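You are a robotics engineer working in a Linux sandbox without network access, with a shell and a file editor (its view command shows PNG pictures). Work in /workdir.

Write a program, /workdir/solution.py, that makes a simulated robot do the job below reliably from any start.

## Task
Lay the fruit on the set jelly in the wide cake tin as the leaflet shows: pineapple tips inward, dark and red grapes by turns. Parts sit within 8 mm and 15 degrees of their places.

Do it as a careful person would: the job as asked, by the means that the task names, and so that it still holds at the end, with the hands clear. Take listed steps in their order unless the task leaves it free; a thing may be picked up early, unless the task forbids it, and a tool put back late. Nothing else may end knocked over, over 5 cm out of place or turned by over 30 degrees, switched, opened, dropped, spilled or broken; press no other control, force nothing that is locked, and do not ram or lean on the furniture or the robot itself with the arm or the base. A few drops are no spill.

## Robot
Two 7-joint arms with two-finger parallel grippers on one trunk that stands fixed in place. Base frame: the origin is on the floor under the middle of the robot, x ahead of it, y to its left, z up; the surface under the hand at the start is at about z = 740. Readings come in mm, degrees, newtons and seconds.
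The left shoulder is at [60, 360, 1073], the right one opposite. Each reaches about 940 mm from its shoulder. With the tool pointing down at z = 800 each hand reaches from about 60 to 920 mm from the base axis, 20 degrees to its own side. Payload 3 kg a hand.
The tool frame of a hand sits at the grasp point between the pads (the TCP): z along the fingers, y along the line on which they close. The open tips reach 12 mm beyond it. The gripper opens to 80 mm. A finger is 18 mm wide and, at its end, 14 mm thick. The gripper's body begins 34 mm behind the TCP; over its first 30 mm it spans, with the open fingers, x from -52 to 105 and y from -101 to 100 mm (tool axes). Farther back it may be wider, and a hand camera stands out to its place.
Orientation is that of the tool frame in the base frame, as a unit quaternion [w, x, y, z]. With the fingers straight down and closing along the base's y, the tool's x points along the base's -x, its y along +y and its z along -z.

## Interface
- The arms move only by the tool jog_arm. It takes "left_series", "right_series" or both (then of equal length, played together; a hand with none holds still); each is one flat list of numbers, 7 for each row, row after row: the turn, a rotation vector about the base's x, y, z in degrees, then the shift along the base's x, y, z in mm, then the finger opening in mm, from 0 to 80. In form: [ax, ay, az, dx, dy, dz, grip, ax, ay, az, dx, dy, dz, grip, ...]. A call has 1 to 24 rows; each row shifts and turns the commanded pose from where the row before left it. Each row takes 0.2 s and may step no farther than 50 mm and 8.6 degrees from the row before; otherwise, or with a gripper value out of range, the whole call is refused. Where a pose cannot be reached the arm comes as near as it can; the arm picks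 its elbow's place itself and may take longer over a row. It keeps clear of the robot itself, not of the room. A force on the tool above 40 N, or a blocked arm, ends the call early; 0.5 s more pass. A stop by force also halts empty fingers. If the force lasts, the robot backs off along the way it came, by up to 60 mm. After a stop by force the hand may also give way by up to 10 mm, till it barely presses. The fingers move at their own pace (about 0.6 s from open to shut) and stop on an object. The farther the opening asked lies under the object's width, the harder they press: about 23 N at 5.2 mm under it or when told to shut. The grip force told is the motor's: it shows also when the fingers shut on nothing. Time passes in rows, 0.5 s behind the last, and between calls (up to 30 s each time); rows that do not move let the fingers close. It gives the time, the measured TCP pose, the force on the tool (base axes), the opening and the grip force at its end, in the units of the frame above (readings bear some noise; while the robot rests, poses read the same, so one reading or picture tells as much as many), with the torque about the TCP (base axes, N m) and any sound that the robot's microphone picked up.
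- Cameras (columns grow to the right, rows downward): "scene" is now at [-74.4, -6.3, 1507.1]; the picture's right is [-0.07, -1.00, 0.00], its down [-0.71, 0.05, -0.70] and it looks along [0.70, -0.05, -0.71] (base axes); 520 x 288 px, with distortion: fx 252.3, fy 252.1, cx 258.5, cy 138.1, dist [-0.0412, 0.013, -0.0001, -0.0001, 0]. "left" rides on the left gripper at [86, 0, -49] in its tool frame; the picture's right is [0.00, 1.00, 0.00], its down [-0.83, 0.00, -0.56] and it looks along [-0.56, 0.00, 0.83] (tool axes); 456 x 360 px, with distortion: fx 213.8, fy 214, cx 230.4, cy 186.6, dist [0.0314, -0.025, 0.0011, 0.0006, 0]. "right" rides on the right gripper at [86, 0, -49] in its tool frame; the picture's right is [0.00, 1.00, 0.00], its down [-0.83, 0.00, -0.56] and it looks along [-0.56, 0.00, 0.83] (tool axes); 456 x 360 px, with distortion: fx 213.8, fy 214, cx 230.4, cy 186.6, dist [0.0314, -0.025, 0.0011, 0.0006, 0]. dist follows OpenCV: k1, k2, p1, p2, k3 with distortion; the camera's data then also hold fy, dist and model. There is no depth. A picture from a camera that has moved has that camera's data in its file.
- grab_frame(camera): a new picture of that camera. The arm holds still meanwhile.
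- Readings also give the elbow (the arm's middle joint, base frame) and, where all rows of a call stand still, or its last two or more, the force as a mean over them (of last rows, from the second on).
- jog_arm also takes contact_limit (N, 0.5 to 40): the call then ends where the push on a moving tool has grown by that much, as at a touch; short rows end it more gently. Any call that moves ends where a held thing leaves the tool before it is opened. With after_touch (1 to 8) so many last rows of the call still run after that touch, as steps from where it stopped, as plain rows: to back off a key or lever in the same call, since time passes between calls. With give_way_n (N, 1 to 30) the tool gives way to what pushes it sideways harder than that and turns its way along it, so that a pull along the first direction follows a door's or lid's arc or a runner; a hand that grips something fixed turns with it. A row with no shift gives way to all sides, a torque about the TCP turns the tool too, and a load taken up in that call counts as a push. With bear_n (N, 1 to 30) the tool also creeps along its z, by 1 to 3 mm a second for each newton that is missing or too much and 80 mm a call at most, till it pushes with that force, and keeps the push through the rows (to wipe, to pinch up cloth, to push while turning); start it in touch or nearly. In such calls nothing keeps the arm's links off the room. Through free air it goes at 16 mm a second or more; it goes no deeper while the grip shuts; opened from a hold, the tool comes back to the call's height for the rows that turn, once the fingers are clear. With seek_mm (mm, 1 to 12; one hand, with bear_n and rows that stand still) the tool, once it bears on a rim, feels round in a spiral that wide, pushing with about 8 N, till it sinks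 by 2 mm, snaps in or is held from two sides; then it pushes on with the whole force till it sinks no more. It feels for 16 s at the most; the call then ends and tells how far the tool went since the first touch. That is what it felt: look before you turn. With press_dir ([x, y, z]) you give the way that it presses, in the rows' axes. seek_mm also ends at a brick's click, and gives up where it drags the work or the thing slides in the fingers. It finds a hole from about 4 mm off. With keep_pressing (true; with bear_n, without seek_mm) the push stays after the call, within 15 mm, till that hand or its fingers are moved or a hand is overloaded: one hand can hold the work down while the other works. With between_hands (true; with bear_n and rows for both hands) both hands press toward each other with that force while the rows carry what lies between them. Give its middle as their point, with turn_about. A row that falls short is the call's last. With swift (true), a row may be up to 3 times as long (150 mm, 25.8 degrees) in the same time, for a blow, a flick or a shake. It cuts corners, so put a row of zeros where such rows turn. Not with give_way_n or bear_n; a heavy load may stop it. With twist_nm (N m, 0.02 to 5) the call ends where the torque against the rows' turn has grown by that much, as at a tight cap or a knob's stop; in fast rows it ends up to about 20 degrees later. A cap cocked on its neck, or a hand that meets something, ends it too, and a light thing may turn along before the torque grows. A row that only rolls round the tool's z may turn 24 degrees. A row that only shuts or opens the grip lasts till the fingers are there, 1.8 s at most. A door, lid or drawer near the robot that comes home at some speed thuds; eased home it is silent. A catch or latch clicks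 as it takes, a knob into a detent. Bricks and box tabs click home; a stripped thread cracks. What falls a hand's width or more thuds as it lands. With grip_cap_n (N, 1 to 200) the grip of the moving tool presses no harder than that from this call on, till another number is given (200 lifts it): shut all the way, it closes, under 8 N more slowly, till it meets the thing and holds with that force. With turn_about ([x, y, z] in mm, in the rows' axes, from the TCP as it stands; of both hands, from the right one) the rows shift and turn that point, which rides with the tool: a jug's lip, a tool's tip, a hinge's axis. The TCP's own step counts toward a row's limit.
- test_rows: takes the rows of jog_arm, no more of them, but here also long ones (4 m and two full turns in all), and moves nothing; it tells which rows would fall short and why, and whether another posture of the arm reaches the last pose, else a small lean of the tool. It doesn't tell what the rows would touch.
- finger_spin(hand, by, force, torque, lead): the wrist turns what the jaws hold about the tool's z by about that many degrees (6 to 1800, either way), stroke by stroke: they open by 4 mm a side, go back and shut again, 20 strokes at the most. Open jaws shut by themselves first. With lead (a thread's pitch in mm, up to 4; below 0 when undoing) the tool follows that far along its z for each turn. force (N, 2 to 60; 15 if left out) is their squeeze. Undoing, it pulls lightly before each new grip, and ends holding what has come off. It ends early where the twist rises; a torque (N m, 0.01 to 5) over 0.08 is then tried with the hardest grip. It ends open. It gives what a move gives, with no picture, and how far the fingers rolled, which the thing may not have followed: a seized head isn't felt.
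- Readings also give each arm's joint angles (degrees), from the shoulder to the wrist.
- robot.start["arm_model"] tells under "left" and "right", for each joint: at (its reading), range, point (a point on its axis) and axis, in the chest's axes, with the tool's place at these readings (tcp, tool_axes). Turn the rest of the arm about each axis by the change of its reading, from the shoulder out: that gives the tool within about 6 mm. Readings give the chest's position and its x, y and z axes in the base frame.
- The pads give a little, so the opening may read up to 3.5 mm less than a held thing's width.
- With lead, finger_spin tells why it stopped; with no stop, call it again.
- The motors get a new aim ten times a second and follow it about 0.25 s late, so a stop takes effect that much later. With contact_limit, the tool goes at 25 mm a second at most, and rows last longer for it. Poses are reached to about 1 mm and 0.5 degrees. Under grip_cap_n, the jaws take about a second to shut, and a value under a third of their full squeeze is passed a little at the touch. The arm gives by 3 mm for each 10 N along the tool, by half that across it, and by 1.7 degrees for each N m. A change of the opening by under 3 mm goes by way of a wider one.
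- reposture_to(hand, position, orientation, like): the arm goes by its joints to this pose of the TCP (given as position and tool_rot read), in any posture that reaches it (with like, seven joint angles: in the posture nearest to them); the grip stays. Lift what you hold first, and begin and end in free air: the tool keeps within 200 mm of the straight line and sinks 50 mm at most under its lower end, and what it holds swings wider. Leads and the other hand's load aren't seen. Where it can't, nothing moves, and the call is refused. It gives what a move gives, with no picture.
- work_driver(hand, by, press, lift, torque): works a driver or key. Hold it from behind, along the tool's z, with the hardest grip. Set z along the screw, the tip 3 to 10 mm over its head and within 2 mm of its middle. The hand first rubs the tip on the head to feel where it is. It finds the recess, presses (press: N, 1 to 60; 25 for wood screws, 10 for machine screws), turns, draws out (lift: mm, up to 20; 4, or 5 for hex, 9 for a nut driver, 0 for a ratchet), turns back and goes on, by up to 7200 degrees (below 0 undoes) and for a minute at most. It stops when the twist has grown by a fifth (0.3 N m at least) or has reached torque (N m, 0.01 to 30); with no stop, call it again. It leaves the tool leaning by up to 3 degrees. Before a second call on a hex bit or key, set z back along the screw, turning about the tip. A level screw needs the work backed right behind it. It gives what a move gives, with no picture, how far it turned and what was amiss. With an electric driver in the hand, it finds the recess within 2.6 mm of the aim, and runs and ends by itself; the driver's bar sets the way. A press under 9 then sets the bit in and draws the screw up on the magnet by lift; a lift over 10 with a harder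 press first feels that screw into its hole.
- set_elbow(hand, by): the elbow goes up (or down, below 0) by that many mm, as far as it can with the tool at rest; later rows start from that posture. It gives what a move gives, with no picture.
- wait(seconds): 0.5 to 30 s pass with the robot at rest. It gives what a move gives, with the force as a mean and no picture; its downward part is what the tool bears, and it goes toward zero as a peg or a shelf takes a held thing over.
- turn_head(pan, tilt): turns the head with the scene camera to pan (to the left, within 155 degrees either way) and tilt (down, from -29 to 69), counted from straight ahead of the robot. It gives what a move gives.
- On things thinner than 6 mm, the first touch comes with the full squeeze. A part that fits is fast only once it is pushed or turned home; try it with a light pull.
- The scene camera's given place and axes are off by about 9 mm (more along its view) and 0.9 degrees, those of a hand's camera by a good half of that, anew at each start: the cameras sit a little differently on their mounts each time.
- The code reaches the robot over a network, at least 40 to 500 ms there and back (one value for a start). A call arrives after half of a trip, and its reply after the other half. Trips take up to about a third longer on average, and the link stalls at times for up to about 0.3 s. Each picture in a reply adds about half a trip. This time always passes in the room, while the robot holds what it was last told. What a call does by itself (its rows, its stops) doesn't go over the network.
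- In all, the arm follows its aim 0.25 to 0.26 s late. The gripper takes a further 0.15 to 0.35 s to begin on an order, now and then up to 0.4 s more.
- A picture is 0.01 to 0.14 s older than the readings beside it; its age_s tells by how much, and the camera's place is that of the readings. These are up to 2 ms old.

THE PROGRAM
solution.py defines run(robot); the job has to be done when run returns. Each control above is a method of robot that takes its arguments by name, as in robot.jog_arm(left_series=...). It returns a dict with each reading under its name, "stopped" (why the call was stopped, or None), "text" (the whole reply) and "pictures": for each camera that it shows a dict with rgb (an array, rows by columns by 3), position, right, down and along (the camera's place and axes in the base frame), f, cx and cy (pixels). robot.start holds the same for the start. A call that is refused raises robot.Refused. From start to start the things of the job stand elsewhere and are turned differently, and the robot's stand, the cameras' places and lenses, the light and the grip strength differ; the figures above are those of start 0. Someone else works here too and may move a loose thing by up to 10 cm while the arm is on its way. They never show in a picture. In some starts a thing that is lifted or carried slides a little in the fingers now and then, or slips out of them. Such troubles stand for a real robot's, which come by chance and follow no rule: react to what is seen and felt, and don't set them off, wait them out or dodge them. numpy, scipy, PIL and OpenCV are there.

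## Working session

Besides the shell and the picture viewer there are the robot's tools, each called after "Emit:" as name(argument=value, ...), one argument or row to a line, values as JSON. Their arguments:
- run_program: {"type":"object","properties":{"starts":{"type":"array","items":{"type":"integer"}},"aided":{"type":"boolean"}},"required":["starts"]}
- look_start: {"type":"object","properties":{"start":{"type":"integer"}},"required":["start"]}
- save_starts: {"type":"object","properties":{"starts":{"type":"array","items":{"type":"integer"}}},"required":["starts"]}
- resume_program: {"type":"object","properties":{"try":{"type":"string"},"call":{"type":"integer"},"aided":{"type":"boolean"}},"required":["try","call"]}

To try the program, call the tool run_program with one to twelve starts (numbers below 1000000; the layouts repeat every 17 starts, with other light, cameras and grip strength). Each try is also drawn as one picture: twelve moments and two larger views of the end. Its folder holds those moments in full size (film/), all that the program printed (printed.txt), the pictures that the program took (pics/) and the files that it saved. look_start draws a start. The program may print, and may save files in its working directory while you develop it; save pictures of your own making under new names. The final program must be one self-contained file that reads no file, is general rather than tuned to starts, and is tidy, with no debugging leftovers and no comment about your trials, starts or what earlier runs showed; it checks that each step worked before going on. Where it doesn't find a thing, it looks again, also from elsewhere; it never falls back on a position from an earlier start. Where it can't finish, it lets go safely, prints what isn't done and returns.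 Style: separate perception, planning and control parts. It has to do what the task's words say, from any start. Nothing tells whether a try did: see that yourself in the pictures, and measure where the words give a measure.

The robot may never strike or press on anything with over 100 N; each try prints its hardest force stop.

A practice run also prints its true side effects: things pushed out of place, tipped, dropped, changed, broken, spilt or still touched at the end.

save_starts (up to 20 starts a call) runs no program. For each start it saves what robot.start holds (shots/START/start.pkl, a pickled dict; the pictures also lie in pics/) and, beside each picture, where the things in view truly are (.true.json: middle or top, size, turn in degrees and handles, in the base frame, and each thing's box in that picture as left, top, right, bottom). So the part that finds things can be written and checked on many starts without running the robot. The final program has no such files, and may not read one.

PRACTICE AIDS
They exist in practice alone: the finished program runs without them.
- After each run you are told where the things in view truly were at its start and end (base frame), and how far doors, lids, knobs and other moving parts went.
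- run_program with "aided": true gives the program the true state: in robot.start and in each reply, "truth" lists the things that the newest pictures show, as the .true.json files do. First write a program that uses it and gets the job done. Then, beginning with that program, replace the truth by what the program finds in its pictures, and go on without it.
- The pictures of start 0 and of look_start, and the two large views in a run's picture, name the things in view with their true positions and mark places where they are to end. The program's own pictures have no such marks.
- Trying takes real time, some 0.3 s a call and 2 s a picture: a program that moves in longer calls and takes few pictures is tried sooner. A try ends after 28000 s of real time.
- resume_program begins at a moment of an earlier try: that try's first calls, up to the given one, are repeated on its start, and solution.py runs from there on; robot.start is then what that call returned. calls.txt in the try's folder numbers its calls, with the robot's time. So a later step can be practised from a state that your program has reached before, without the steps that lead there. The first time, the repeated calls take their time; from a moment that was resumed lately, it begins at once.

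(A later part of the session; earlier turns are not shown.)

```bash
cd /workdir; cat src/e_job.py; cat src/z_fault.py
```

```text
# =============================================================================
# The job
# =============================================================================

SURVEY_HEIGHT = 290.0                     # of the TCP over the table
SURVEY_SPOTS = {"left": ((450, 580), (450, 250), (690, 250), (690, 580)),
                "right": ((450, -380), (450, -50), (690, -50), (690, -380))}
PARKED = {"left": Pose(np.array([350.0, 450.0, 1000.0])), "right": Pose(np.array([350.0, -450.0, 1000.0]))}
STUDY_DISTANCE, STUDY_RADIUS, INSPECTION_DISTANCE = 175.0, 70.0, 205.0
MOST_ACTIONS, MOST_STOPOVERS_IN_A_ROW = 130, 4


class CannotFinish(Exception):
    """The job cannot go on."""


class Job:
    def __init__(self, robot):
        self.arms = {side: Arm(robot, side) for side in SIDES}
        self.arm = self.arms["left"]      # the one at work; the other is parked
        self.layout = Layout()
        self.last_views = []
        self.failed_grips = []
        self.stopovers_in_a_row = 0
        self.inspected_with = None        # the kinds that were still to lay at the last inspection

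    # ---- Getting about ------------------------------------------------------------

    def use(self, side):
        """Change to the arm of that side, with the other one out of its way."""
        if side != self.arm.side:
            self.park()
            self.arm = self.arms[side]

    def park(self):
        self.arm.rise(self.layout.table + CARRY_HEIGHT)
        self.travel(PARKED[self.arm.side])
        if self.arm.shoulder_twist > 20:
            self.arm.unwind()

    def travel(self, goal, opening=None):
        arm = self.arm
        way = route(self.layout, arm.side, arm.pose, goal)
        if way is None:
            raise Interrupted(f"there is no clear way for the {arm.side} hand")
        if arm.pose.steps_to(goal, 2.5, 2.0) > 1 or opening not in (None, arm.opening):
            arm.follow(way, opening)

    def can_visit(self, *stops):
        poses = visit(self.layout, self.arm.side, self.arm.pose, stops)
        return poses is not None and self.arm.can_follow(poses)

    def look_from(self, poses):
        """A picture from the first of these poses that the hand can get to, or None."""
        arm = self.arm
        arm.rise(self.layout.table + CARRY_HEIGHT)
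        for pose in islice(poses, 12):
            way = route(self.layout, arm.side, arm.pose, pose)
            if way and arm.can_follow(way):
                arm.follow(way, None if arm.load else FULL_OPENING)
                return arm.look()
        return None

    # ---- Finding things -----------------------------------------------------------

    def sweep(self, side, yaw=0.0):
        """Pictures of one half of the table from high above."""
        self.use(side)
        views = [self.look_from([rolled(side, np.r_[spot, self.layout.table + SURVEY_HEIGHT], yaw)])
                 for spot in SURVEY_SPOTS[side]]
        return [view for view in views if view]

    def survey(self):
        """Find all things, and how each camera sits on its hand."""
        layout = self.layout
        self.use("right")
        views = {side: self.sweep(side) for side in SIDES}
        for side in SIDES:
            self.arms[side].camera.table_colour = measure_table_colour(views[side])
        self.find_footings(views)
        layout.table += np.mean([self.calibrate(side, views[side]) for side in reversed(SIDES)])
        for side in SIDES:
            calibrate(self.arms[side].camera, views[side], layout, heights_known=True)
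        self.find_footings(views)
        gather_fruit(layout, views["left"] + views["right"])
        layout.mark_work_area()

    def find_footings(self, views):
        """Find tin, leaflet and trays, adding pictures from other sides if need be."""
        for further_yaw in (90.0, -90.0, None):
            find_footings(self.layout, views["left"] + views["right"])
            if self.layout.tin and self.layout.leaflet:
                return
            for side in SIDES if further_yaw else ():
                views[side] += self.sweep(side, further_yaw)
        raise CannotFinish("the tin or the leaflet was not found")

    def calibrate(self, side, views):
        """Add close pictures to the views till they give the camera's mounting; returns the table's rise."""
        self.use(side)
        sightings = [(view, fruit) for view in views for fruit in find_fruit(view, self.layout)]
        fruit = [group[0][1] for group in group_sightings(sightings, 26.0)]
        for poses in islice(calibration_poses(self.layout, side, fruit), 3):
            close_views = [view for view in (self.look_from([pose]) for pose in poses) if view]
            rise = calibrate(self.arm.camera, views + close_views, self.layout, heights_known=False)
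            if rise is not None:
                views += close_views
                return rise
        raise CannotFinish(f"the {side} camera could not be calibrated")

    def circle(self, point, distance):
        """Pictures of a point from three sides."""
        reaches = {side: apart(point, SHOULDERS[side]) for side in SIDES}
        if not self.arm.load and reaches[self.arm.side] > EASY_REACH - 80:
            self.use(min(SIDES, key=reaches.get))
        self.last_views = views = []
        for _ in range(3):
            view = self.look_from(viewpoints(self.layout, self.arm.side, self.arm.pose.yaw, point, distance, views))
            views += [view] if view else []
        return views

    def study(self, point):
        """Settle which pieces lie round a point, and how."""
        layout = self.layout
        point = np.r_[point[:2], layout.floor_at(point) + 8]
        views = self.circle(point, STUDY_DISTANCE)
        if apart(point, layout.tin.middle) < TIN_OUTER + 30 or has_moved(views, TIN_WIRE, layout.tin, layout.table):
            self.inspected_with = None
        refit_trays(layout, views)
        review(layout, views, point, STUDY_RADIUS)

    def find_tin(self):
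        """Measure the tin from close by, wherever it has gone; returns the pictures."""
        layout = self.layout
        for _ in range(4):
            views = self.circle(np.r_[layout.tin.middle, layout.table + JELLY_HEIGHT], INSPECTION_DISTANCE)
            tin = follow_footing(views, TIN_WIRE, layout.tin, layout.table)
            is_close = tin is not None and apart(tin.middle, layout.tin.middle) < 4
            tin = tin or follow_footing(self.sweep(self.arm.side), TIN_WIRE, layout.tin, layout.table)
            if tin and not is_close:
                layout.fruit = [fruit for fruit in layout.fruit if not layout.in_tin(fruit.middle)]
            layout.tin = tin or layout.tin
            if is_close:
                return views
        raise CannotFinish("the tin was not found again")

    def inspect_tin(self):
        """Settle where the tin stands and what lies in it."""
        layout = self.layout
        review(layout, self.find_tin(), np.r_[layout.tin.middle, layout.table + JELLY_HEIGHT], TIN_OUTER)
        layout.pattern_angle = best_pattern_angle(layout)
        self.inspected_with = list(open_counts(layout))

    def search(self, kind):
        """Follow up each patch of a missing piece's colour, in the last pictures and then all over the table."""
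        layout, tried = self.layout, []
        sweeps = (self.sweep(side, yaw) for yaw, side in product((0.0, 90.0, -90.0, 180.0), SIDES))
        for views in chain([self.last_views], sweeps):
            for spot in [spot for view in views for spot in leads(view, layout, kind)]:
                if all(apart(spot, other) > 30 for other in tried):
                    tried.append(spot)
                    self.study(spot)
                    if not layout.lacks(kind):
                        return
        raise CannotFinish(f"a {kind.name} was not found")

    # ---- Choosing a move ------------------------------------------------------------

    def choose_move(self, pieces, places, ways, sides=SIDES):
        """The best grip and release that the arm confirms it can reach, or None."""
        for least_room in (0.5, -3.0):
            hands = {side: (self.arms[side].pose.yaw, 0.5 * (side != self.arm.side)) for side in sides}
            untried = (move for move in moves(self.layout, hands, pieces, places, ways, least_room)
                       if not any(move[0].resembles(grip) for grip in self.failed_grips))
            for grip, options in islice(untried, 40):
                self.use(grip.side)
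                if self.can_visit(grip.pose):
                    release = next((option for option in options if self.can_visit(grip.pose, option.pose)), None)
                    if release:
                        return grip, release
        return None

    def move_one(self, pieces, is_due):
        """Lay one of these pieces of a kind if they are due, or else bring it to a better spot.

        If none can be got at, a piece that is in the way is put aside.
        """
        layout, kind = self.layout, pieces[0].kind
        places = sort_out(layout, kind)[0] or leaflet_places(layout, kind)
        may_stop_over = self.stopovers_in_a_row < MOST_STOPOVERS_IN_A_ROW or not is_due
        ways = [False] * is_due + [True] * may_stop_over
        move = self.choose_move(pieces, places, ways)
        if move is None:
            self.failed_grips.clear()
            neighbours = sorted(layout.besides(pieces[0]), key=lambda other: apart(other.middle, pieces[0].middle))
            ways = [True]
            move = next(filter(None, (self.choose_move([other], places, ways) for other in neighbours[:3]
                                      if apart(other.middle, pieces[0].middle) < 80)), None)
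        if move is None:
            raise CannotFinish(f"no way was found to move a {kind.name}")
        grip, release = self.approach(move[0], places, ways)
        self.stopovers_in_a_row = (self.stopovers_in_a_row + layout.lies_flat(grip.fruit)) * grip.for_stopover
        piece = self.carry(grip, release)
        for _ in range(2):
            if release.place.is_stopover or release.place.misfit(piece) <= NEAT:
                break
            touch_up = self.choose_move([piece], [release.place], [False], [self.arm.side])
            if touch_up is None:
                break
            piece = self.carry(*touch_up)

    # ---- Taking and laying a piece ----------------------------------------------------

    def approach(self, grip, places, ways):
        """Bring the hand over a piece, and settle grip and release by a close look."""
        layout, arm, fruit = self.layout, self.arm, grip.fruit
        self.travel(hover(layout, grip.pose), grip.opening)
        view = arm.look()
        if not confirm(view, layout, fruit) and not fruit.is_studied:
            raise Interrupted(f"the {fruit.kind.name} does not show as expected")
        for other in layout.besides(fruit):
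            if apart(other.middle, fruit.middle) < 90:
                confirm(view, layout, other)
        move = self.choose_move([fruit], places, ways, [arm.side])
        if move is None:
            raise Interrupted(f"no grip is left on the {fruit.kind.name}")
        return move

    def carry(self, grip, release):
        """Move a piece; returns it as it then lies."""
        was_askew = not self.layout.lies_flat(grip.fruit)
        self.take(grip)
        return self.deliver(release, was_askew)

    def take(self, grip):
        """Grip the piece and lift it."""
        layout, arm = self.layout, self.arm
        self.travel(hover(layout, grip.pose), grip.opening)
        arm.settle(hover(layout, grip.pose))
        if abs(arm.width - grip.opening) > 1.5:
            arm.set_opening(grip.opening)
        self.failed_grips.append(grip)
        if arm.lower(grip.pose, creep=4):
            if arm.pose.position[2] > grip.pose.position[2] + 2.5:
                raise Interrupted("the fingers met something on their way down")
            arm.rise(arm.pose.position[2] + 2.1)
        arm.set_opening(0.0)
        if not 0.6 < arm.width / width_in_grip(grip.held) < 1.25:
            raise Interrupted(f"the fingers did not get the {grip.held.kind.name}")
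        arm.load, layout.fruit = grip.held, layout.besides(grip.fruit)
        arm.rise(layout.table + CARRY_HEIGHT)
        self.failed_grips.pop()

    def deliver(self, release, was_askew):
        """Carry the load over its place, lay it down and see how it lies; returns the piece."""
        layout, arm, place = self.layout, self.arm, release.place
        self.travel(hover(layout, release.pose))
        if not place.is_stopover and has_moved([arm.look()], TIN_WIRE, layout.tin, layout.table):
            before = layout.tin.middle
            self.inspect_tin()
            if apart(before, layout.tin.middle) > 2:
                raise Interrupted("the tin has been moved")
            self.travel(hover(layout, release.pose))
        piece = self.set_down(release)
        layout.fruit.append(piece)
        arm.rise(layout.table + CARRY_HEIGHT)
        view = arm.look()
        if not place.is_stopover and has_moved([view], TIN_WIRE, layout.tin, layout.table):
            self.inspected_with = None
            raise Interrupted("the tin may have been moved")
        if was_askew or not confirm(view, layout, piece):
            raise Interrupted(f"it is not sure how the {piece.kind.name} lies")
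        return piece

    def set_down(self, release):
        """Lower the load till it touches, and let go."""
        layout, arm, pose, place = self.layout, self.arm, release.pose, release.place
        arm.settle(hover(layout, pose))
        leeway = 16 if place.is_stopover else 9
        if not arm.lower(pose, creep=leeway - 2, beyond=7) or arm.pose.position[2] > pose.position[2] + leeway:
            raise Interrupted(f"the {place.kind.name} did not come down on its place")
        piece = laid_flat(layout, arm.pose.to_base(arm.load))
        arm.set_opening(release.opening)
        return piece

    def put_aside(self):
        """Leave the load on a free spot, from where it can be taken anew."""
        layout, arm = self.layout, self.arm
        spots = stopovers(layout, arm.side, arm.pose.to_base(arm.load), leaflet_places(layout, arm.load.kind)[0])
        options = releases(layout, arm.side, arm.pose.yaw, arm.load, spots, layout.fruit, 0.5)
        release = next((option for option in islice(options, 20) if self.can_visit(option.pose)), None)
        if release is None:
            raise CannotFinish(f"there is no room to put the {arm.load.kind.name} down")
        self.deliver(release, was_askew=True)

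    def get_clear(self):
        """Lift the hand; fingers that are shut on anything but a load open first."""
        arm = self.arm
        if arm.opening == 0 and not arm.load:
            arm.set_opening(arm.width + 8)
        arm.rise(self.layout.table + CARRY_HEIGHT)

    # ---- The steps of the leaflet -------------------------------------------------------

    def act(self):
        """Do the next thing that the state of the table calls for; returns False when nothing is left."""
        layout = self.layout
        to_lay, lost = list(open_counts(layout)), [kind for kind in KINDS if layout.lacks(kind)]
        loose = [fruit for fruit in strays(layout) if not is_pinned(layout, fruit)]
        if self.arm.shoulder_twist > 90 and not self.arm.load:
            self.park()
        if to_lay != self.inspected_with:
            self.inspect_tin()
        elif self.arm.load:
            self.put_aside()
        elif loose:
            stray = max(loose, key=lambda fruit: fruit.top - fruit.kind.height)
            self.move_one([stray], is_due=to_lay[:1] == [stray.kind])
        elif lost:
            self.search(lost[0])
        elif to_lay:
            self.move_one(sort_out(layout, to_lay[0])[1], is_due=True)
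        else:
            return False
        return True

    def lay_fruit(self):
        trouble_spot = None
        for _ in range(MOST_ACTIONS):
            try:
                if trouble_spot is not None:
                    self.get_clear()
                    self.study(trouble_spot)
                    trouble_spot = None
                elif not self.act():
                    return
            except Interrupted as reason:
                print(f"Looking again: {reason}.")
                trouble_spot = self.arm.pose.position if trouble_spot is None else trouble_spot
        raise CannotFinish("too many tries were needed")

    def withdraw(self):
        """End with the hands empty and clear of the table."""
        for _ in range(4):
            with suppress(Interrupted, CannotFinish):
                self.get_clear()
                if self.arm.load:
                    self.put_aside()
                self.park()
                return


def run(robot):
    job = Job(robot)
    try:
        job.survey()
        job.lay_fruit()
        print("The fruit lies in the tin as the leaflet shows.")
    except (CannotFinish, Interrupted, robot.Refused) as reason:
        left_over = open_counts(job.layout) if job.layout.tin else NEEDED
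        listed = ", ".join(f"{number} x {kind.name}" for kind, number in left_over.items())
        print(f"Not finished: {reason}. Still to lay: {listed or 'nothing'}.")
    finally:
        job.withdraw()


# ---------------------------------------------------------------- fault injection (practice only)
_LIMIT = 2400
_dl3 = Job.deliver
_FAULTS = {}
def _dl4(self, release, was_askew):
    arm = self.arm
    if not _FAULTS:
        rng = np.random.default_rng(int(abs(arm.pose.position.sum() * 1000)) % 100000)
        _FAULTS.update(rng=rng, due={STRAWBERRY: 1, (KIWI, PINEAPPLE)[int(rng.random() < 0.3)]: int(rng.integers(3, 7)), GRAPES[int(rng.integers(2))]: int(rng.integers(1, 4))})
    kind, rng = arm.load.kind, _FAULTS["rng"]
    if kind in _FAULTS["due"] and not release.place.is_stopover:
        _FAULTS["due"][kind] -= 1
        if _FAULTS["due"][kind] == 0:
            goal = hover(self.layout, release.pose)
            way = route(self.layout, arm.side, arm.pose, goal)
            if len(way) == 1:
                length = apart(arm.pose.position, goal.position)
                left = rng.uniform(0, min(length, 200))
                stop = arm.pose.toward(goal, 1 - left / length)
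                arm.follow([arm.pose.toward(goal, max(0.0, 1 - (left + 50) / length))])
                width, arm.load = arm.width, None
                log("FAULT drop", kind.name, _f(stop))
                arm.follow([stop], min(80, width + 10))
                arm.set_opening(0.0)
                raise Interrupted(f"FAULT {kind.name}")
    return _dl3(self, release, was_askew)
Job.deliver = _dl4
```

```bash
cd /workdir; python3 check.py 027 2>&1 | tail -60; python3 finalerr.py 027 | tail -20; cat seg.sh
```

```text
     1085 take the red grape half has slipped out
     1114 take the fingers did not get the red grape half
     1149 deliver it is not sure how the red grape half lies
     1206 deliver it is not sure how the red grape half lies
027_start208  hull0:-1.0/0 pine6:3.5/2 kiwi6:3.1/0 dark2:3.3/0 red 1:1.4/0 tinyaw -94 pat -90 | laid 20 studies 9 inspect 8 stopovers 0
     81 move_one FAULT strawberry
     189 approach the pineapple wedge does not show as expected
     218 approach the pineapple wedge does not show as expected
     247 approach the pineapple wedge does not show as expected
     382 move_one FAULT kiwi round
     407 deliver it is not sure how the kiwi round lies
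     513 move_one FAULT red grape half
     546 deliver it is not sure how the red grape half lies
     571 deliver it is not sure how the red grape half lies
027_start211  hull0:-1.0/0 pine6:2.5/1 kiwi6:4.1/0 dark2:2.4/0 red 1:2.0/0 tinyaw -93 pat -90 | laid 19 studies 10 inspect 8 stopovers 0
     81 move_one FAULT strawberry
     116 deliver it is not sure how the strawberry lies
     144 deliver it is not sure how the strawberry lies
     168 deliver it is not sure how the strawberry lies
     223 approach the pineapple wedge does not show as expected
     240 take the fingers did not get the pineapple wedge
     313 approach the pineapple wedge does not show as expected
     351 move_one FAULT pineapple wedge
     535 move_one FAULT dark grape half
027_start215  hull0:-1.0/0 pine6:4.6/3 kiwi6:4.8/0 dark2:3.1/0 red 1:3.4/0 tinyaw 93 pat -90 | laid 20 studies 11 inspect 11 stopovers 1
     81 move_one FAULT strawberry
     159 move_one FAULT pineapple wedge
     193 deliver it is not sure how the pineapple wedge lies
     218 deliver it is not sure how the pineapple wedge lies
     249 approach the pineapple wedge does not show as expected
     [ 299   471.6]    jog left 24 [608.5, 131.4, 830.8] w 18.3 F [0.2, -0.4, -0.6] STOP stopped in row 23 (left hand): the held thing left the tool
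     300 deliver the pineapple wedge has slipped out
     565 move_one FAULT red grape half
     [ 596   997.6]    jog left 3 [607.1, 89.4, 798.9] w 4.6 F [-0.8, -0.7, 0.7] STOP stopped in row 3 (left hand): the held thing left the tool
     597 take the red grape half has slipped out
     626 take the fingers did not get the red grape half
     661 deliver it is not sure how the red grape half lies
     685 deliver it is not sure how the red grape half lies
027_start217  hull0:-1.0/0 pine6:2.2/4 kiwi6:2.0/0 dark2:1.0/0 red 1:1.0/0 tinyaw -85 pat -90 | laid 18 studies 6 inspect 9 stopovers 0
     82 move_one FAULT strawberry
     116 deliver it is not sure how the strawberry lies
     [ 134   231.7]    jog left 4 [495.6, 85.8, 754.5] w 33.1 F [0.0, 0.2, -0.3] STOP stopped in row 3 (left hand): the held thing left the tool
     240 move_one FAULT pineapple wedge
     293 deliver it is not sure how the pineapple wedge lies
     443 move_one FAULT dark grape half
     [ 518   814.8]    jog right 4 [782.4, -142.1, 760.2] w 19.1 F [0.4, -0.1, 0.3] STOP stopped in row 3 (right hand): the held thing left the tool
027_start219  hull0:-1.0/0 pine6:3.0/2 kiwi6:3.0/0 dark2:1.4/0 red 1:1.7/0 tinyaw -89 pat -90 | laid 21 studies 7 inspect 7 stopovers 1
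     82 move_one FAULT strawberry
     184 approach the pineapple wedge does not show as expected
     216 approach the pineapple wedge does not show as expected
     344 move_one FAULT kiwi round
     430 move_one FAULT dark grape half
     473 deliver it is not sure how the dark grape half lies
027_start220  hull0:-1.0/0 pine6:3.6/2 kiwi6:4.2/0 dark2:2.2/0 red 1:2.2/0 tinyaw -90 pat -90 | laid 19 studies 7 inspect 8 stopovers 0
     81 move_one FAULT strawberry
     114 deliver it is not sure how the strawberry lies
     316 move_one FAULT kiwi round
     353 take the fingers did not get the kiwi round
     461 move_one FAULT dark grape half
     [ 539   864.6]    jog right 4 [738.2, -164.2, 758.2] w 19.1 F [-0.4, 0.3, -0.4] STOP stopped in row 3 (right hand): the held thing left the tool
tin meas err n 8 [0.6 0.9 1. ] 
pine meas err n 48 [0.7 1.4 1.9] | est misfit [1.7 3.  4.5 4.5] | true [1.8 3.  4.1 4.6]
kiwi meas err n 48 [0.5 0.9 1.4] | est misfit [1.2 2.8 4.6 5.2] | true [1.1 2.9 4.5 4.8]
dark meas err n 16 [0.8 1.  1.1] | est misfit [1.4 2.3 3.  3.2] | true [1.5 3.1 3.3 3.3]
red meas err n 8 [0.6 0.8 0.9] | est misfit [1.6 3.1 3.5 3.5] | true [2.  3.2 3.4 3.4]
stra est [1.8 2.3 2.4]
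#!/bin/sh
# seg.sh RUN a b [grep -v pattern]
awk -F'[][]' -v a=$2 -v b=$3 '{n=$2+0} n>=a && n<=b' runs/$1/log.txt | grep -v "${4:-^$}" | grep -v "< choose_move\|< approach\|> approach\|move_one\|< deliver" | sed 's/ yaw -\?0 tilt 0//g; s/stop False//' | cut -c1-${5:-175}
```

```bash
cd /workdir; python3 check.py 027 2>&1 | head -80 | cut -c1-220
```

```text
027_start204  hull0:-1.0/0 pine6:2.8/3 kiwi6:2.6/0 dark2:2.2/0 red 1:3.1/0 tinyaw -7 pat -90 | laid 20 studies 13 inspect 10 stopovers 0
     83 move_one FAULT strawberry
     [ 187   297.1]    jog left 15 [805.7, 310.3, 834.3] w 23.8 F [0.0, -0.3, 0.7] STOP stopped in row 5 (left hand): the held thing left the tool
     188 deliver the pineapple wedge has slipped out
     [ 265   410.4]    jog left 4 [585.7, -215.1, 828.2] w 25.1 F [-0.3, -0.3, 0.6] STOP stopped in row 4 (left hand): the held thing left the tool
     266 take the kiwi round has slipped out
     352 move_one FAULT kiwi round
     [ 382   596.5]    jog left 4 [735.5, -0.2, 829.3] w 23.2 F [-0.2, 0.0, -0.6] STOP stopped in row 4 (left hand): the held thing left the tool
     383 take the kiwi round has slipped out
     [ 450   721.6]    jog right 4 [824.2, -3.6, 754.7] w 40.1 F [0.3, 0.3, 0.6] STOP stopped in row 3 (right hand): the held thing left the tool
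     517 deliver it is not sure how the dark grape half lies
     622 approach the red grape half does not show as expected
     645 move_one FAULT red grape half
     682 deliver it is not sure how the red grape half lies
     706 deliver it is not sure how the red grape half lies
     730 deliver it is not sure how the red grape half lies
027_start207  hull0:-1.0/0 pine6:3.0/4 kiwi6:2.2/0 dark2:1.7/0 red 1:1.9/0 tinyaw -92 pat -90 | laid 24 studies 31 inspect 33 stopovers 1
     82 move_one FAULT strawberry
     116 deliver it is not sure how the strawberry lies
     160 take the fingers did not get the pineapple wedge
     249 approach the pineapple wedge does not show as expected
     [ 307   474.0]    jog left 4 [430.2, 17.7, 829.9] w 26.4 F [-0.5, 0.1, 1.4] STOP stopped in row 4 (left hand): the held thing left the tool
     308 take the kiwi round has slipped out
     [ 391   599.2]    jog left 4 [606.6, -112.4, 828.8] w 24.0 F [-0.1, 0.1, -0.2] STOP stopped in row 4 (left hand): the held thing left the tool
     392 take the kiwi round has slipped out
     [ 433   672.4]    jog left 7 [741.8, 65.6, 829.4] w 37.2 F [-0.2, 0.8, -1.1] STOP stopped in row 7 (left hand): the held thing left the tool
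     434 move_one the kiwi round has slipped out
     [ 453   699.9]    jog left 4 [739.2, 54.5, 758.6] w 40.0 F [0.5, -0.2, 0.6] STOP stopped in row 3 (left hand): the held thing left the tool
     552 move_one FAULT red grape half
     580 take the fingers did not get the red grape half
     610 take the fingers did not get the red grape half
     639 take the fingers met something on their way down
     666 take the fingers met something on their way down
     693 take the fingers met something on their way down
     722 take the fingers met something on their way down
     749 take the fingers met something on their way down
     776 take the fingers met something on their way down
     805 take the fingers did not get the red grape half
     835 take the fingers did not get the red grape half
     863 take the fingers met something on their way down
     889 take the fingers met something on their way down
     [ 916  1590.4]    jog left 5 [677.3, 215.0, 792.7] w 24.3 F [-0.4, 0.7, 1.4] STOP stopped in row 3 (left hand): the force on the tool passed its limit at 40 N (the readings are from after the 
     916 take the fingers met something on their way down
     943 take the fingers met something on their way down
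     970 take the fingers met something on their way down
     997 take the fingers met something on their way down
     1024 take the fingers did not get the red grape half
     1055 take the fingers met something on their way down
     [1084  1919.8]    jog left 3 [668.6, 215.2, 803.1] w 0.1 F [-0.8, 0.2, 1.2] STOP stopped in row 3 (left hand): the held thing left the tool
     1085 take the red grape half has slipped out
     1114 take the fingers did not get the red grape half
     1149 deliver it is not sure how the red grape half lies
     1206 deliver it is not sure how the red grape half lies
027_start208  hull0:-1.0/0 pine6:3.5/2 kiwi6:3.1/0 dark2:3.3/0 red 1:1.4/0 tinyaw -94 pat -90 | laid 20 studies 9 inspect 8 stopovers 0
     81 move_one FAULT strawberry
     189 approach the pineapple wedge does not show as expected
     218 approach the pineapple wedge does not show as expected
     247 approach the pineapple wedge does not show as expected
     382 move_one FAULT kiwi round
     407 deliver it is not sure how the kiwi round lies
     513 move_one FAULT red grape half
     546 deliver it is not sure how the red grape half lies
     571 deliver it is not sure how the red grape half lies
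027_start211  hull0:-1.0/0 pine6:2.5/1 kiwi6:4.1/0 dark2:2.4/0 red 1:2.0/0 tinyaw -93 pat -90 | laid 19 studies 10 inspect 8 stopovers 0
     81 move_one FAULT strawberry
     116 deliver it is not sure how the strawberry lies
     144 deliver it is not sure how the strawberry lies
     168 deliver it is not sure how the strawberry lies
     223 approach the pineapple wedge does not show as expected
     240 take the fingers did not get the pineapple wedge
     313 approach the pineapple wedge does not show as expected
     351 move_one FAULT pineapple wedge
     535 move_one FAULT dark grape half
027_start215  hull0:-1.0/0 pine6:4.6/3 kiwi6:4.8/0 dark2:3.1/0 red 1:3.4/0 tinyaw 93 pat -90 | laid 20 studies 11 inspect 11 stopovers 1
     81 move_one FAULT strawberry
     159 move_one FAULT pineapple wedge
     193 deliver it is not sure how the pineapple wedge lies
     218 deliver it is not sure how the pineapple wedge lies
     249 approach the pineapple wedge does not show as expected
     [ 299   471.6]    jog left 24 [608.5, 131.4, 830.8] w 18.3 F [0.2, -0.4, -0.6] STOP stopped in row 23 (left hand): the held thing left the tool
```

```bash
cd /workdir; sed -n 1,330p src/b_percept.py
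```

```text
# =============================================================================
# Perception
# =============================================================================

COLOUR_THRESHOLD = {"green": 0.13, "yellow": 0.2, "red": 0.25, "dark": 0.3}
HIDING_COLOURS = {"green": ("yellow", "red", "dark"), "yellow": ("green", "red", "dark"),
                  "red": (), "dark": ()}
FAINT_EDGE = 0.04                           # change of log brightness per pixel
LEAST_WIRE_SUPPORT, LEAST_SIDE_SUPPORT = 0.16, 0.25
EDGE_INSET = {"green": 0.7, "yellow": 0.7, "red": 0.3, "dark": 0.3}     # pixels
EDGE_INSET_SPREAD = 0.3
FAINT_FIT, FAIR_FIT, GOOD_FIT, SURE_FIT = 0.3, 0.45, 0.55, 0.75     # shares of an outline that are borne out


@dataclass
class Camera:
    """What has been learnt of a hand camera: its mounting error and the table's colour in it."""
    shift: np.ndarray = field(default_factory=lambda: np.zeros(3))
    twist: np.ndarray = field(default_factory=lambda: np.zeros(3))
    table_colour: np.ndarray = None
    calibrated: bool = False


class View:
    """A picture of a hand camera, with the pose and opening of that hand and a load to overlook."""

    def __init__(self, picture, camera, tool_position, tool_axes, opening, load=None):
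        self.camera, self.opening, self.load = camera, opening, load
        self.tool_position, self.tool_axes = tool_position, tool_axes
        self.log_rgb = np.log(cv2.GaussianBlur(picture["rgb"].astype(np.float32), (0, 0), 0.7) + 6)
        self.size = self.log_rgb.shape[:2]
        self.told_position = np.array(picture["position"], float)
        self.told_axes = np.array([picture[name] for name in ("right", "down", "along")], float)
        self.focal = np.array([picture["f"], picture.get("fy", picture["f"])])
        self.centre = np.array([picture["cx"], picture["cy"]])
        self.distortion = np.array(picture.get("dist", np.zeros(5)), float)
        self.remount()

    def remount(self):
        """Take over the camera's present calibration."""
        self.position = self.told_position + self.camera.shift @ self.told_axes
        self.axes = Rotation.from_rotvec(self.camera.twist, degrees=True).as_matrix() @ self.told_axes
        self._colours, self._clear, self._edges = None, None, {}

    def project(self, points):
        """Pixels of points; those behind the camera land far outside the picture."""
        local = (points - self.position) @ self.axes.T
        flat = local[..., :2] / np.maximum(local[..., 2:], 1.0)
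        x, y = np.clip(flat[..., 0], -1.5, 1.5), np.clip(flat[..., 1], -1.5, 1.5)
        k1, k2, p1, p2, k3 = self.distortion
        r2 = np.minimum(x * x + y * y, 2.3)
        flat = flat * (1 + r2 * (k1 + r2 * (k2 + r2 * k3)))[..., None]
        flat += np.stack([2 * p1 * x * y + p2 * (r2 + 2 * x * x),
                          p1 * (r2 + 2 * y * y) + 2 * p2 * x * y], axis=-1)
        return np.where(local[..., 2:] > 1.0, flat * self.focal + self.centre, -9999.0)

    def on_level(self, pixels, z):
        """The points at height z that these pixels show."""
        matrix = np.array([[self.focal[0], 0, self.centre[0]], [0, self.focal[1], self.centre[1]], [0, 0, 1]])
        flat = cv2.undistortPoints(np.array(pixels, float).reshape(-1, 1, 2), matrix, self.distortion)[:, 0]
        rays = np.c_[flat, np.ones(len(flat))] @ self.axes
        return self.position + rays * ((z - self.position[2]) / np.minimum(rays[:, 2:], -1e-3))

    def pixels_per_mm(self, point):
        return self.focal[0] / max((point - self.position) @ self.axes[2], 1.0)

    def hull_mask(self, points, grow=0):
        """The pixels that a convex body covers."""
        mask = np.zeros(self.size, np.uint8)
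        hull = cv2.convexHull(np.clip(self.project(points), -2000, 2000).round().astype(np.int32))
        cv2.fillConvexPoly(mask, hull, 1)
        if grow:
            cv2.polylines(mask, [hull], True, 1, 2 * grow + 1)
        return mask > 0

    @property
    def clear(self):
        """1 where the picture shows the room, 0 where the own hand is in the way."""
        if self._clear is None:
            hidden = np.zeros(self.size, bool)
            for part in hand_parts_in_view(self.opening):
                hidden |= self.hull_mask(part @ self.tool_axes.T + self.tool_position,
                                         2 if self.camera.calibrated else 18)
            if self.load is not None:
                hidden |= self.hull_mask(self.load.points @ self.tool_axes.T + self.tool_position, 14)
            hidden[[0, -1], :] = hidden[:, [0, -1]] = True
            self._clear = (~hidden).astype(np.float32)
        return self._clear

    @property
    def colours(self):
        """How strongly each pixel has each fruit's colour; table, trays and tin give about 0."""
        if self._colours is None:
            red, green, blue = np.moveaxis(self.log_rgb - self.camera.table_colour, 2, 0)
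            warm, rich, bright = red - green, (red + green) / 2 - blue, (red + green + blue) / 3
            purple = cv2.GaussianBlur(np.minimum(warm - 0.6 * rich, 0.1 - rich), (0, 0), 0.7)
            purple = cv2.dilate(purple, cv2.getStructuringElement(cv2.MORPH_ELLIPSE, (7, 7)))
            strengths = {
                "green": np.minimum(0.6 * rich - warm, -2.2 * warm - 0.22 * rich),
                "yellow": np.minimum.reduce([rich, 4 * warm + 0.7 * rich + 0.1, 1.6 * rich - 3 * warm + 0.1]),
                "red": np.minimum(warm, 1.4 * warm - 0.8 * rich),
                "dark": np.minimum((purple - 0.04) / 0.2, (-bright - 0.35) / 0.8),
            }
            self._colours = {name: np.clip(value, 0, 1.2).astype(np.float32)
                             for name, value in strengths.items()}
        return self._colours

    @cached_property
    def _dimness(self):
        return -np.exp(self.log_rgb[..., 1] - self.camera.table_colour[1])

    def contrast(self, colour):
        """The layer that falls most sharply at the outline of a fruit of that colour."""
        if colour in ("red", "dark"):
            return self._dimness
        return self.colours[colour]

    def edges(self, blur):
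        """For each pixel the cosine and sine of twice its edge's slant, times that edge's
        distinctness, and as a third layer whether the pixel is clear."""
        if blur not in self._edges:
            across, down = (cv2.Sobel(self.log_rgb, cv2.CV_32F, *order, scale=1 / 8) for order in ((1, 0), (0, 1)))
            power = (across * across + down * down).sum(axis=2)
            weight = self.clear / (np.sqrt(power + 1e-9) * (np.sqrt(power) + FAINT_EDGE))
            slants = np.dstack([(down * down - across * across).sum(axis=2) * weight,
                                -2 * (across * down).sum(axis=2) * weight])
            if blur <= 1:   # a close fit heeds lines only, not soft shading
                slants -= 0.8 * cv2.GaussianBlur(slants, (0, 0), 5.5)
            self._edges[blur] = cv2.GaussianBlur(np.dstack([slants, self.clear]), (0, 0), blur)
        return self._edges[blur]

    def shows(self, points):
        """The share of these points that lie in the clear part of the picture."""
        return float(sample(self.clear, self.project(points)[None]).mean())


def sample(image, pixels):
    """The image's values at a grid of pixels; 0 outside it."""
    return cv2.remap(image, np.clip(pixels, -9999, 9999).astype(np.float32), None, cv2.INTER_LINEAR)


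def box_corners(xs, ys, zs):
    return np.array(list(product(xs, ys, zs)), float)


def hand_parts_in_view(opening):
    """The convex parts of a hand that its own camera sees, in the tool frame."""
    parts = [box_corners((-20, 20), (-101, 101), (-34, -42))]
    for side in (-1, 1):
        def slab(half_width, inner, outer, z):
            return box_corners((-half_width, half_width), side * (opening / 2 + np.array([inner, outer])), (z,))
        pad_root = slab(FINGER_HALF_WIDTH, 0, PAD_THICKNESS, -6)
        parts.append(np.vstack([slab(FINGER_HALF_WIDTH, 0, PAD_THICKNESS, FINGER_TIP), pad_root]))
        parts.append(np.vstack([slab(FINGER_HALF_WIDTH, 6, PAD_THICKNESS, -5),
                                slab(10.5, 9, 26, -22), slab(10.5, 0, 26, -36)]))
    return parts


def measure_table_colour(views):
    """The commonest colour in the middle of pictures taken from high over the table."""
    pixels = np.vstack([view.log_rgb[view.size[0] // 6:view.size[0] * 3 // 5:3, ::3].reshape(-1, 3)
                        for view in views])
    tint = pixels - pixels.mean(axis=1, keepdims=True)
    usual = np.median(tint, axis=0)
    for width in (0.1, 0.06, 0.04):
        alike = np.linalg.norm(tint - usual, axis=1) < width
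        if alike.any():
            usual = np.median(tint[alike], axis=0)
    return (usual + np.median(pixels.mean(axis=1))).astype(np.float32)


# ---- Tin, trays and leaflet ---------------------------------------------------

@dataclass
class Wireframe:
    """Points on a thing's edges, the edges' directions, and the sides they are seen from."""
    points: np.ndarray
    tangents: np.ndarray
    facing: np.ndarray

    @classmethod
    def of(cls, *loops):
        """From closed loops, each with the side it is seen from: 1 outside, -1 inside, 0 any."""
        tangents = [np.roll(loop, -1, axis=0) - loop for loop, _ in loops]
        return cls(np.vstack([loop + step / 2 for (loop, _), step in zip(loops, tangents)]),
                   np.vstack([step / np.linalg.norm(step, axis=1, keepdims=True) for step in tangents]),
                   np.vstack([side * np.cross(step, Z_AXIS) for (_, side), step in zip(loops, tangents)]))

    def __getitem__(self, part):
        return Wireframe(self.points[part], self.tangents[part], self.facing[part])

    def placed(self, footing, table):
        return self.points @ turn(Z_AXIS, footing.yaw).T + np.r_[footing.middle, table]


def circle(radius, z):
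    return np.c_[radius * heading(np.arange(0, 360, 4)), np.full(90, z)]


def polygon(corners, per_side):
    ends = np.roll(corners, -1, axis=0)
    return np.vstack([np.linspace(start, end, per_side, endpoint=False) for start, end in zip(corners, ends)])


def rectangle(half, z):
    return polygon(np.array([(x * half[0], y * half[1], z) for x, y in ((1, 1), (-1, 1), (-1, -1), (1, -1))]), 30)


def leaflet_frame(left, right, low, high, per_side):
    """A frame on the leaflet's face, in shares of its half width and of its height."""
    bottom = np.array([1.5 - LEAFLET_HALF[0], 0.0, 0.0])
    upward = np.array([LEAFLET_HALF[0] + LEAFLET_RIDGE, 0.0, LEAFLET_HEIGHT])
    return polygon(np.array([bottom + side * LEAFLET_HALF[1] * Y_AXIS + up * upward
                             for side, up in ((left, low), (right, low), (right, high), (left, high))]), per_side)


TIN_WIRE = Wireframe.of((circle(TIN_OUTER, TIN_HEIGHT), 0), (circle(TIN_INNER, TIN_HEIGHT), 0),
                        (circle(JELLY_RADIUS, JELLY_HEIGHT), -1))
TRAY_WIRE = Wireframe.of((rectangle(TRAY_HALF - 1, TRAY_HEIGHT - 2), 0))
LEAFLET_PANELS = [leaflet_frame(left, left + 0.48, 0.025, 0.467, 8) for left in (-0.96, -0.48, 0, 0.48)]
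LEAFLET_WIRE = Wireframe.of(*[(frame, 0) for frame in (leaflet_frame(-1, 1, 0, 1, 40), *LEAFLET_PANELS)])


def wire_support(views, wire, middles, yaw, table, blur):
    """For each place on the table, how well the pictures' edges follow the wireframe there."""
    axes = turn(Z_AXIS, yaw)
    points = (wire.points @ axes.T + np.c_[middles, np.full(len(middles), table)][:, None]).astype(np.float32)
    agreement, seen = np.zeros((2, *points.shape[:2]))
    for view in views:
        pixels = view.project(points)
        right, down = np.moveaxis(view.project(points + wire.tangents @ axes.T) - pixels, -1, 0)
        cosine, sine, clear = np.moveaxis(sample(view.edges(blur), pixels), -1, 0)
        faces = ((view.position - points) * (wire.facing @ axes.T)).sum(axis=-1) >= 0
        alike = (cosine * (right ** 2 - down ** 2) + sine * 2 * right * down) / (right ** 2 + down ** 2 + 1e-9)
        agreement += faces * alike
        seen += faces * clear
    counted = np.minimum(seen, 1)
    return (agreement / np.maximum(seen, 1)).sum(axis=1) / np.maximum(counted.sum(axis=1), 0.25 * len(wire.points))


def grid(middle, half, step):
    xs, ys = (centre + step * np.arange(-(reach // step), reach // step + 1)
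              for centre, reach in zip(middle, np.broadcast_to(half, 2)))
    return np.array(list(product(xs, ys)))


def fit_wire(views, wire, footing, table, may_turn=True):
    """Improve a footing that is right to about 15 mm."""
    for step, blur in ((4.0, 2.0), (2.0, 1.0), (1.0, 0.7), (0.3, 0.7)):
        middles = grid(footing.middle, 4.01 * step, step)
        yaws = footing.yaw + step * 0.4 * (np.arange(-3, 4) if may_turn else np.zeros(1))
        support = np.array([wire_support(views, wire, middles, yaw, table, blur) for yaw in yaws])
        best_yaw, best_middle = np.unravel_index(support.argmax(), support.shape)
        footing = Footing(middles[best_middle], float(yaws[best_yaw]), float(support.max()))
    return footing


def search_wire(views, wire, middle, half, yaws, table, number):
    """The best footings of a thing within a region, the best first."""
    middles = grid(middle, half, 10.0)
    coarse = np.array([wire_support(views, wire[::3], middles, yaw, table, 3.0) for yaw in yaws])
    found = []
    for _ in range(number):
        best_yaw, best_middle = np.unravel_index(coarse.argmax(), coarse.shape)
        found.append(fit_wire(views, wire, Footing(middles[best_middle], yaws[best_yaw]), table, wire is not TIN_WIRE))
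        coarse[:, np.linalg.norm(middles - middles[best_middle], axis=1) < 35] = -1
    return sorted(found, key=lambda footing: -footing.support)


def find_footings(layout, views):
    """Search the pictures for the tin, the leaflet behind it and the trays; roughly, before calibration."""
    def search(wire, middle, half, number):
        found = search_wire(views, wire, middle, half, (0.0,), layout.table, number)
        return [footing for footing in found if footing.support > strictness * LEAST_WIRE_SUPPORT]

    strictness = 1.0 if all(view.camera.calibrated for view in views) else 0.5
    layout.tin = next(iter(search(TIN_WIRE, (620, 0), (300, 600), 2)), None)
    if layout.tin is None:
        return
    behind_tin = layout.tin.middle + (TIN_OUTER + LEAFLET_HALF[0] + 110, 0)
    layout.leaflet = next(iter(search(LEAFLET_WIRE, behind_tin, (120, 160), 4)), None)
    layout.trays = []
    for tray in search(TRAY_WIRE, (650, 0), (300, 750), 8):
        others = [layout.tin, *layout.trays]
        sides = [wire_support(views, TRAY_WIRE[side], tray.middle[None], tray.yaw, layout.table, 2.0)[0]
                 for side in np.split(np.arange(len(TRAY_WIRE.points)), 4)]
        if (min(sides) > strictness * LEAST_SIDE_SUPPORT
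                and all(apart(tray.middle, other.middle) > 2 * TRAY_HALF.min() - 10 for other in others)):
            layout.trays.append(tray)


def has_moved(views, wire, footing, table):
    """Whether the pictures show the place of a thing, but not the thing within about 3 mm of it."""
    if max((view.shows(wire.placed(footing, table)) for view in views), default=0.0) < 0.3:
        return False
    middles = grid(footing.middle, 12.01, 1.0)
    support = wire_support(views, wire, middles, footing.yaw, table, 0.7)
    close = np.linalg.norm(middles - footing.middle, axis=1) < 3.1
    return bool(support[close].max() < max(LEAST_WIRE_SUPPORT, 0.85 * support.max()))


def refit_trays(layout, views):
    """Measure anew the trays that these pictures show nearly whole."""
    for index, tray in enumerate(layout.trays):
        points = TRAY_WIRE.placed(tray, layout.table)
        if (sum(sample(view.clear, view.project(points)[None]) for view in views) > 0.5).mean() > 0.7:
            fit = fit_wire(views, TRAY_WIRE, tray, layout.table)
            layout.trays[index] = fit if fit.support > LEAST_SIDE_SUPPORT else tray


def follow_footing(views, wire, footing, table):
    """The footing of a thing that may have been shifted a little way, or None if it is not seen."""
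    found = search_wire(views, wire, footing.middle, 130.0, (footing.yaw,), table, 2)
    found.append(fit_wire(views, wire, footing, table, wire is not TIN_WIRE))
    best = max(found, key=lambda candidate: candidate.support)
    return best if best.support > LEAST_WIRE_SUPPORT else None


# ---- Fruit ------------------------------------------------------------------

def silhouette(view, fruit, number=48):
    """Evenly spread points of the fruit's outline: in space, in the picture, and their normals."""
    points = fruit.points
    pixels = view.project(points)
    ring = cv2.convexHull(pixels.astype(np.float32), returnPoints=False)[:, 0]
    ring = np.r_[ring, ring[0]]
    sides = np.diff(pixels[ring], axis=0)
    lengths = np.linalg.norm(sides, axis=1) + 1e-9
    along = np.r_[0, np.cumsum(lengths)]
    stations = (np.arange(number) + 0.5) / number * along[-1]
```

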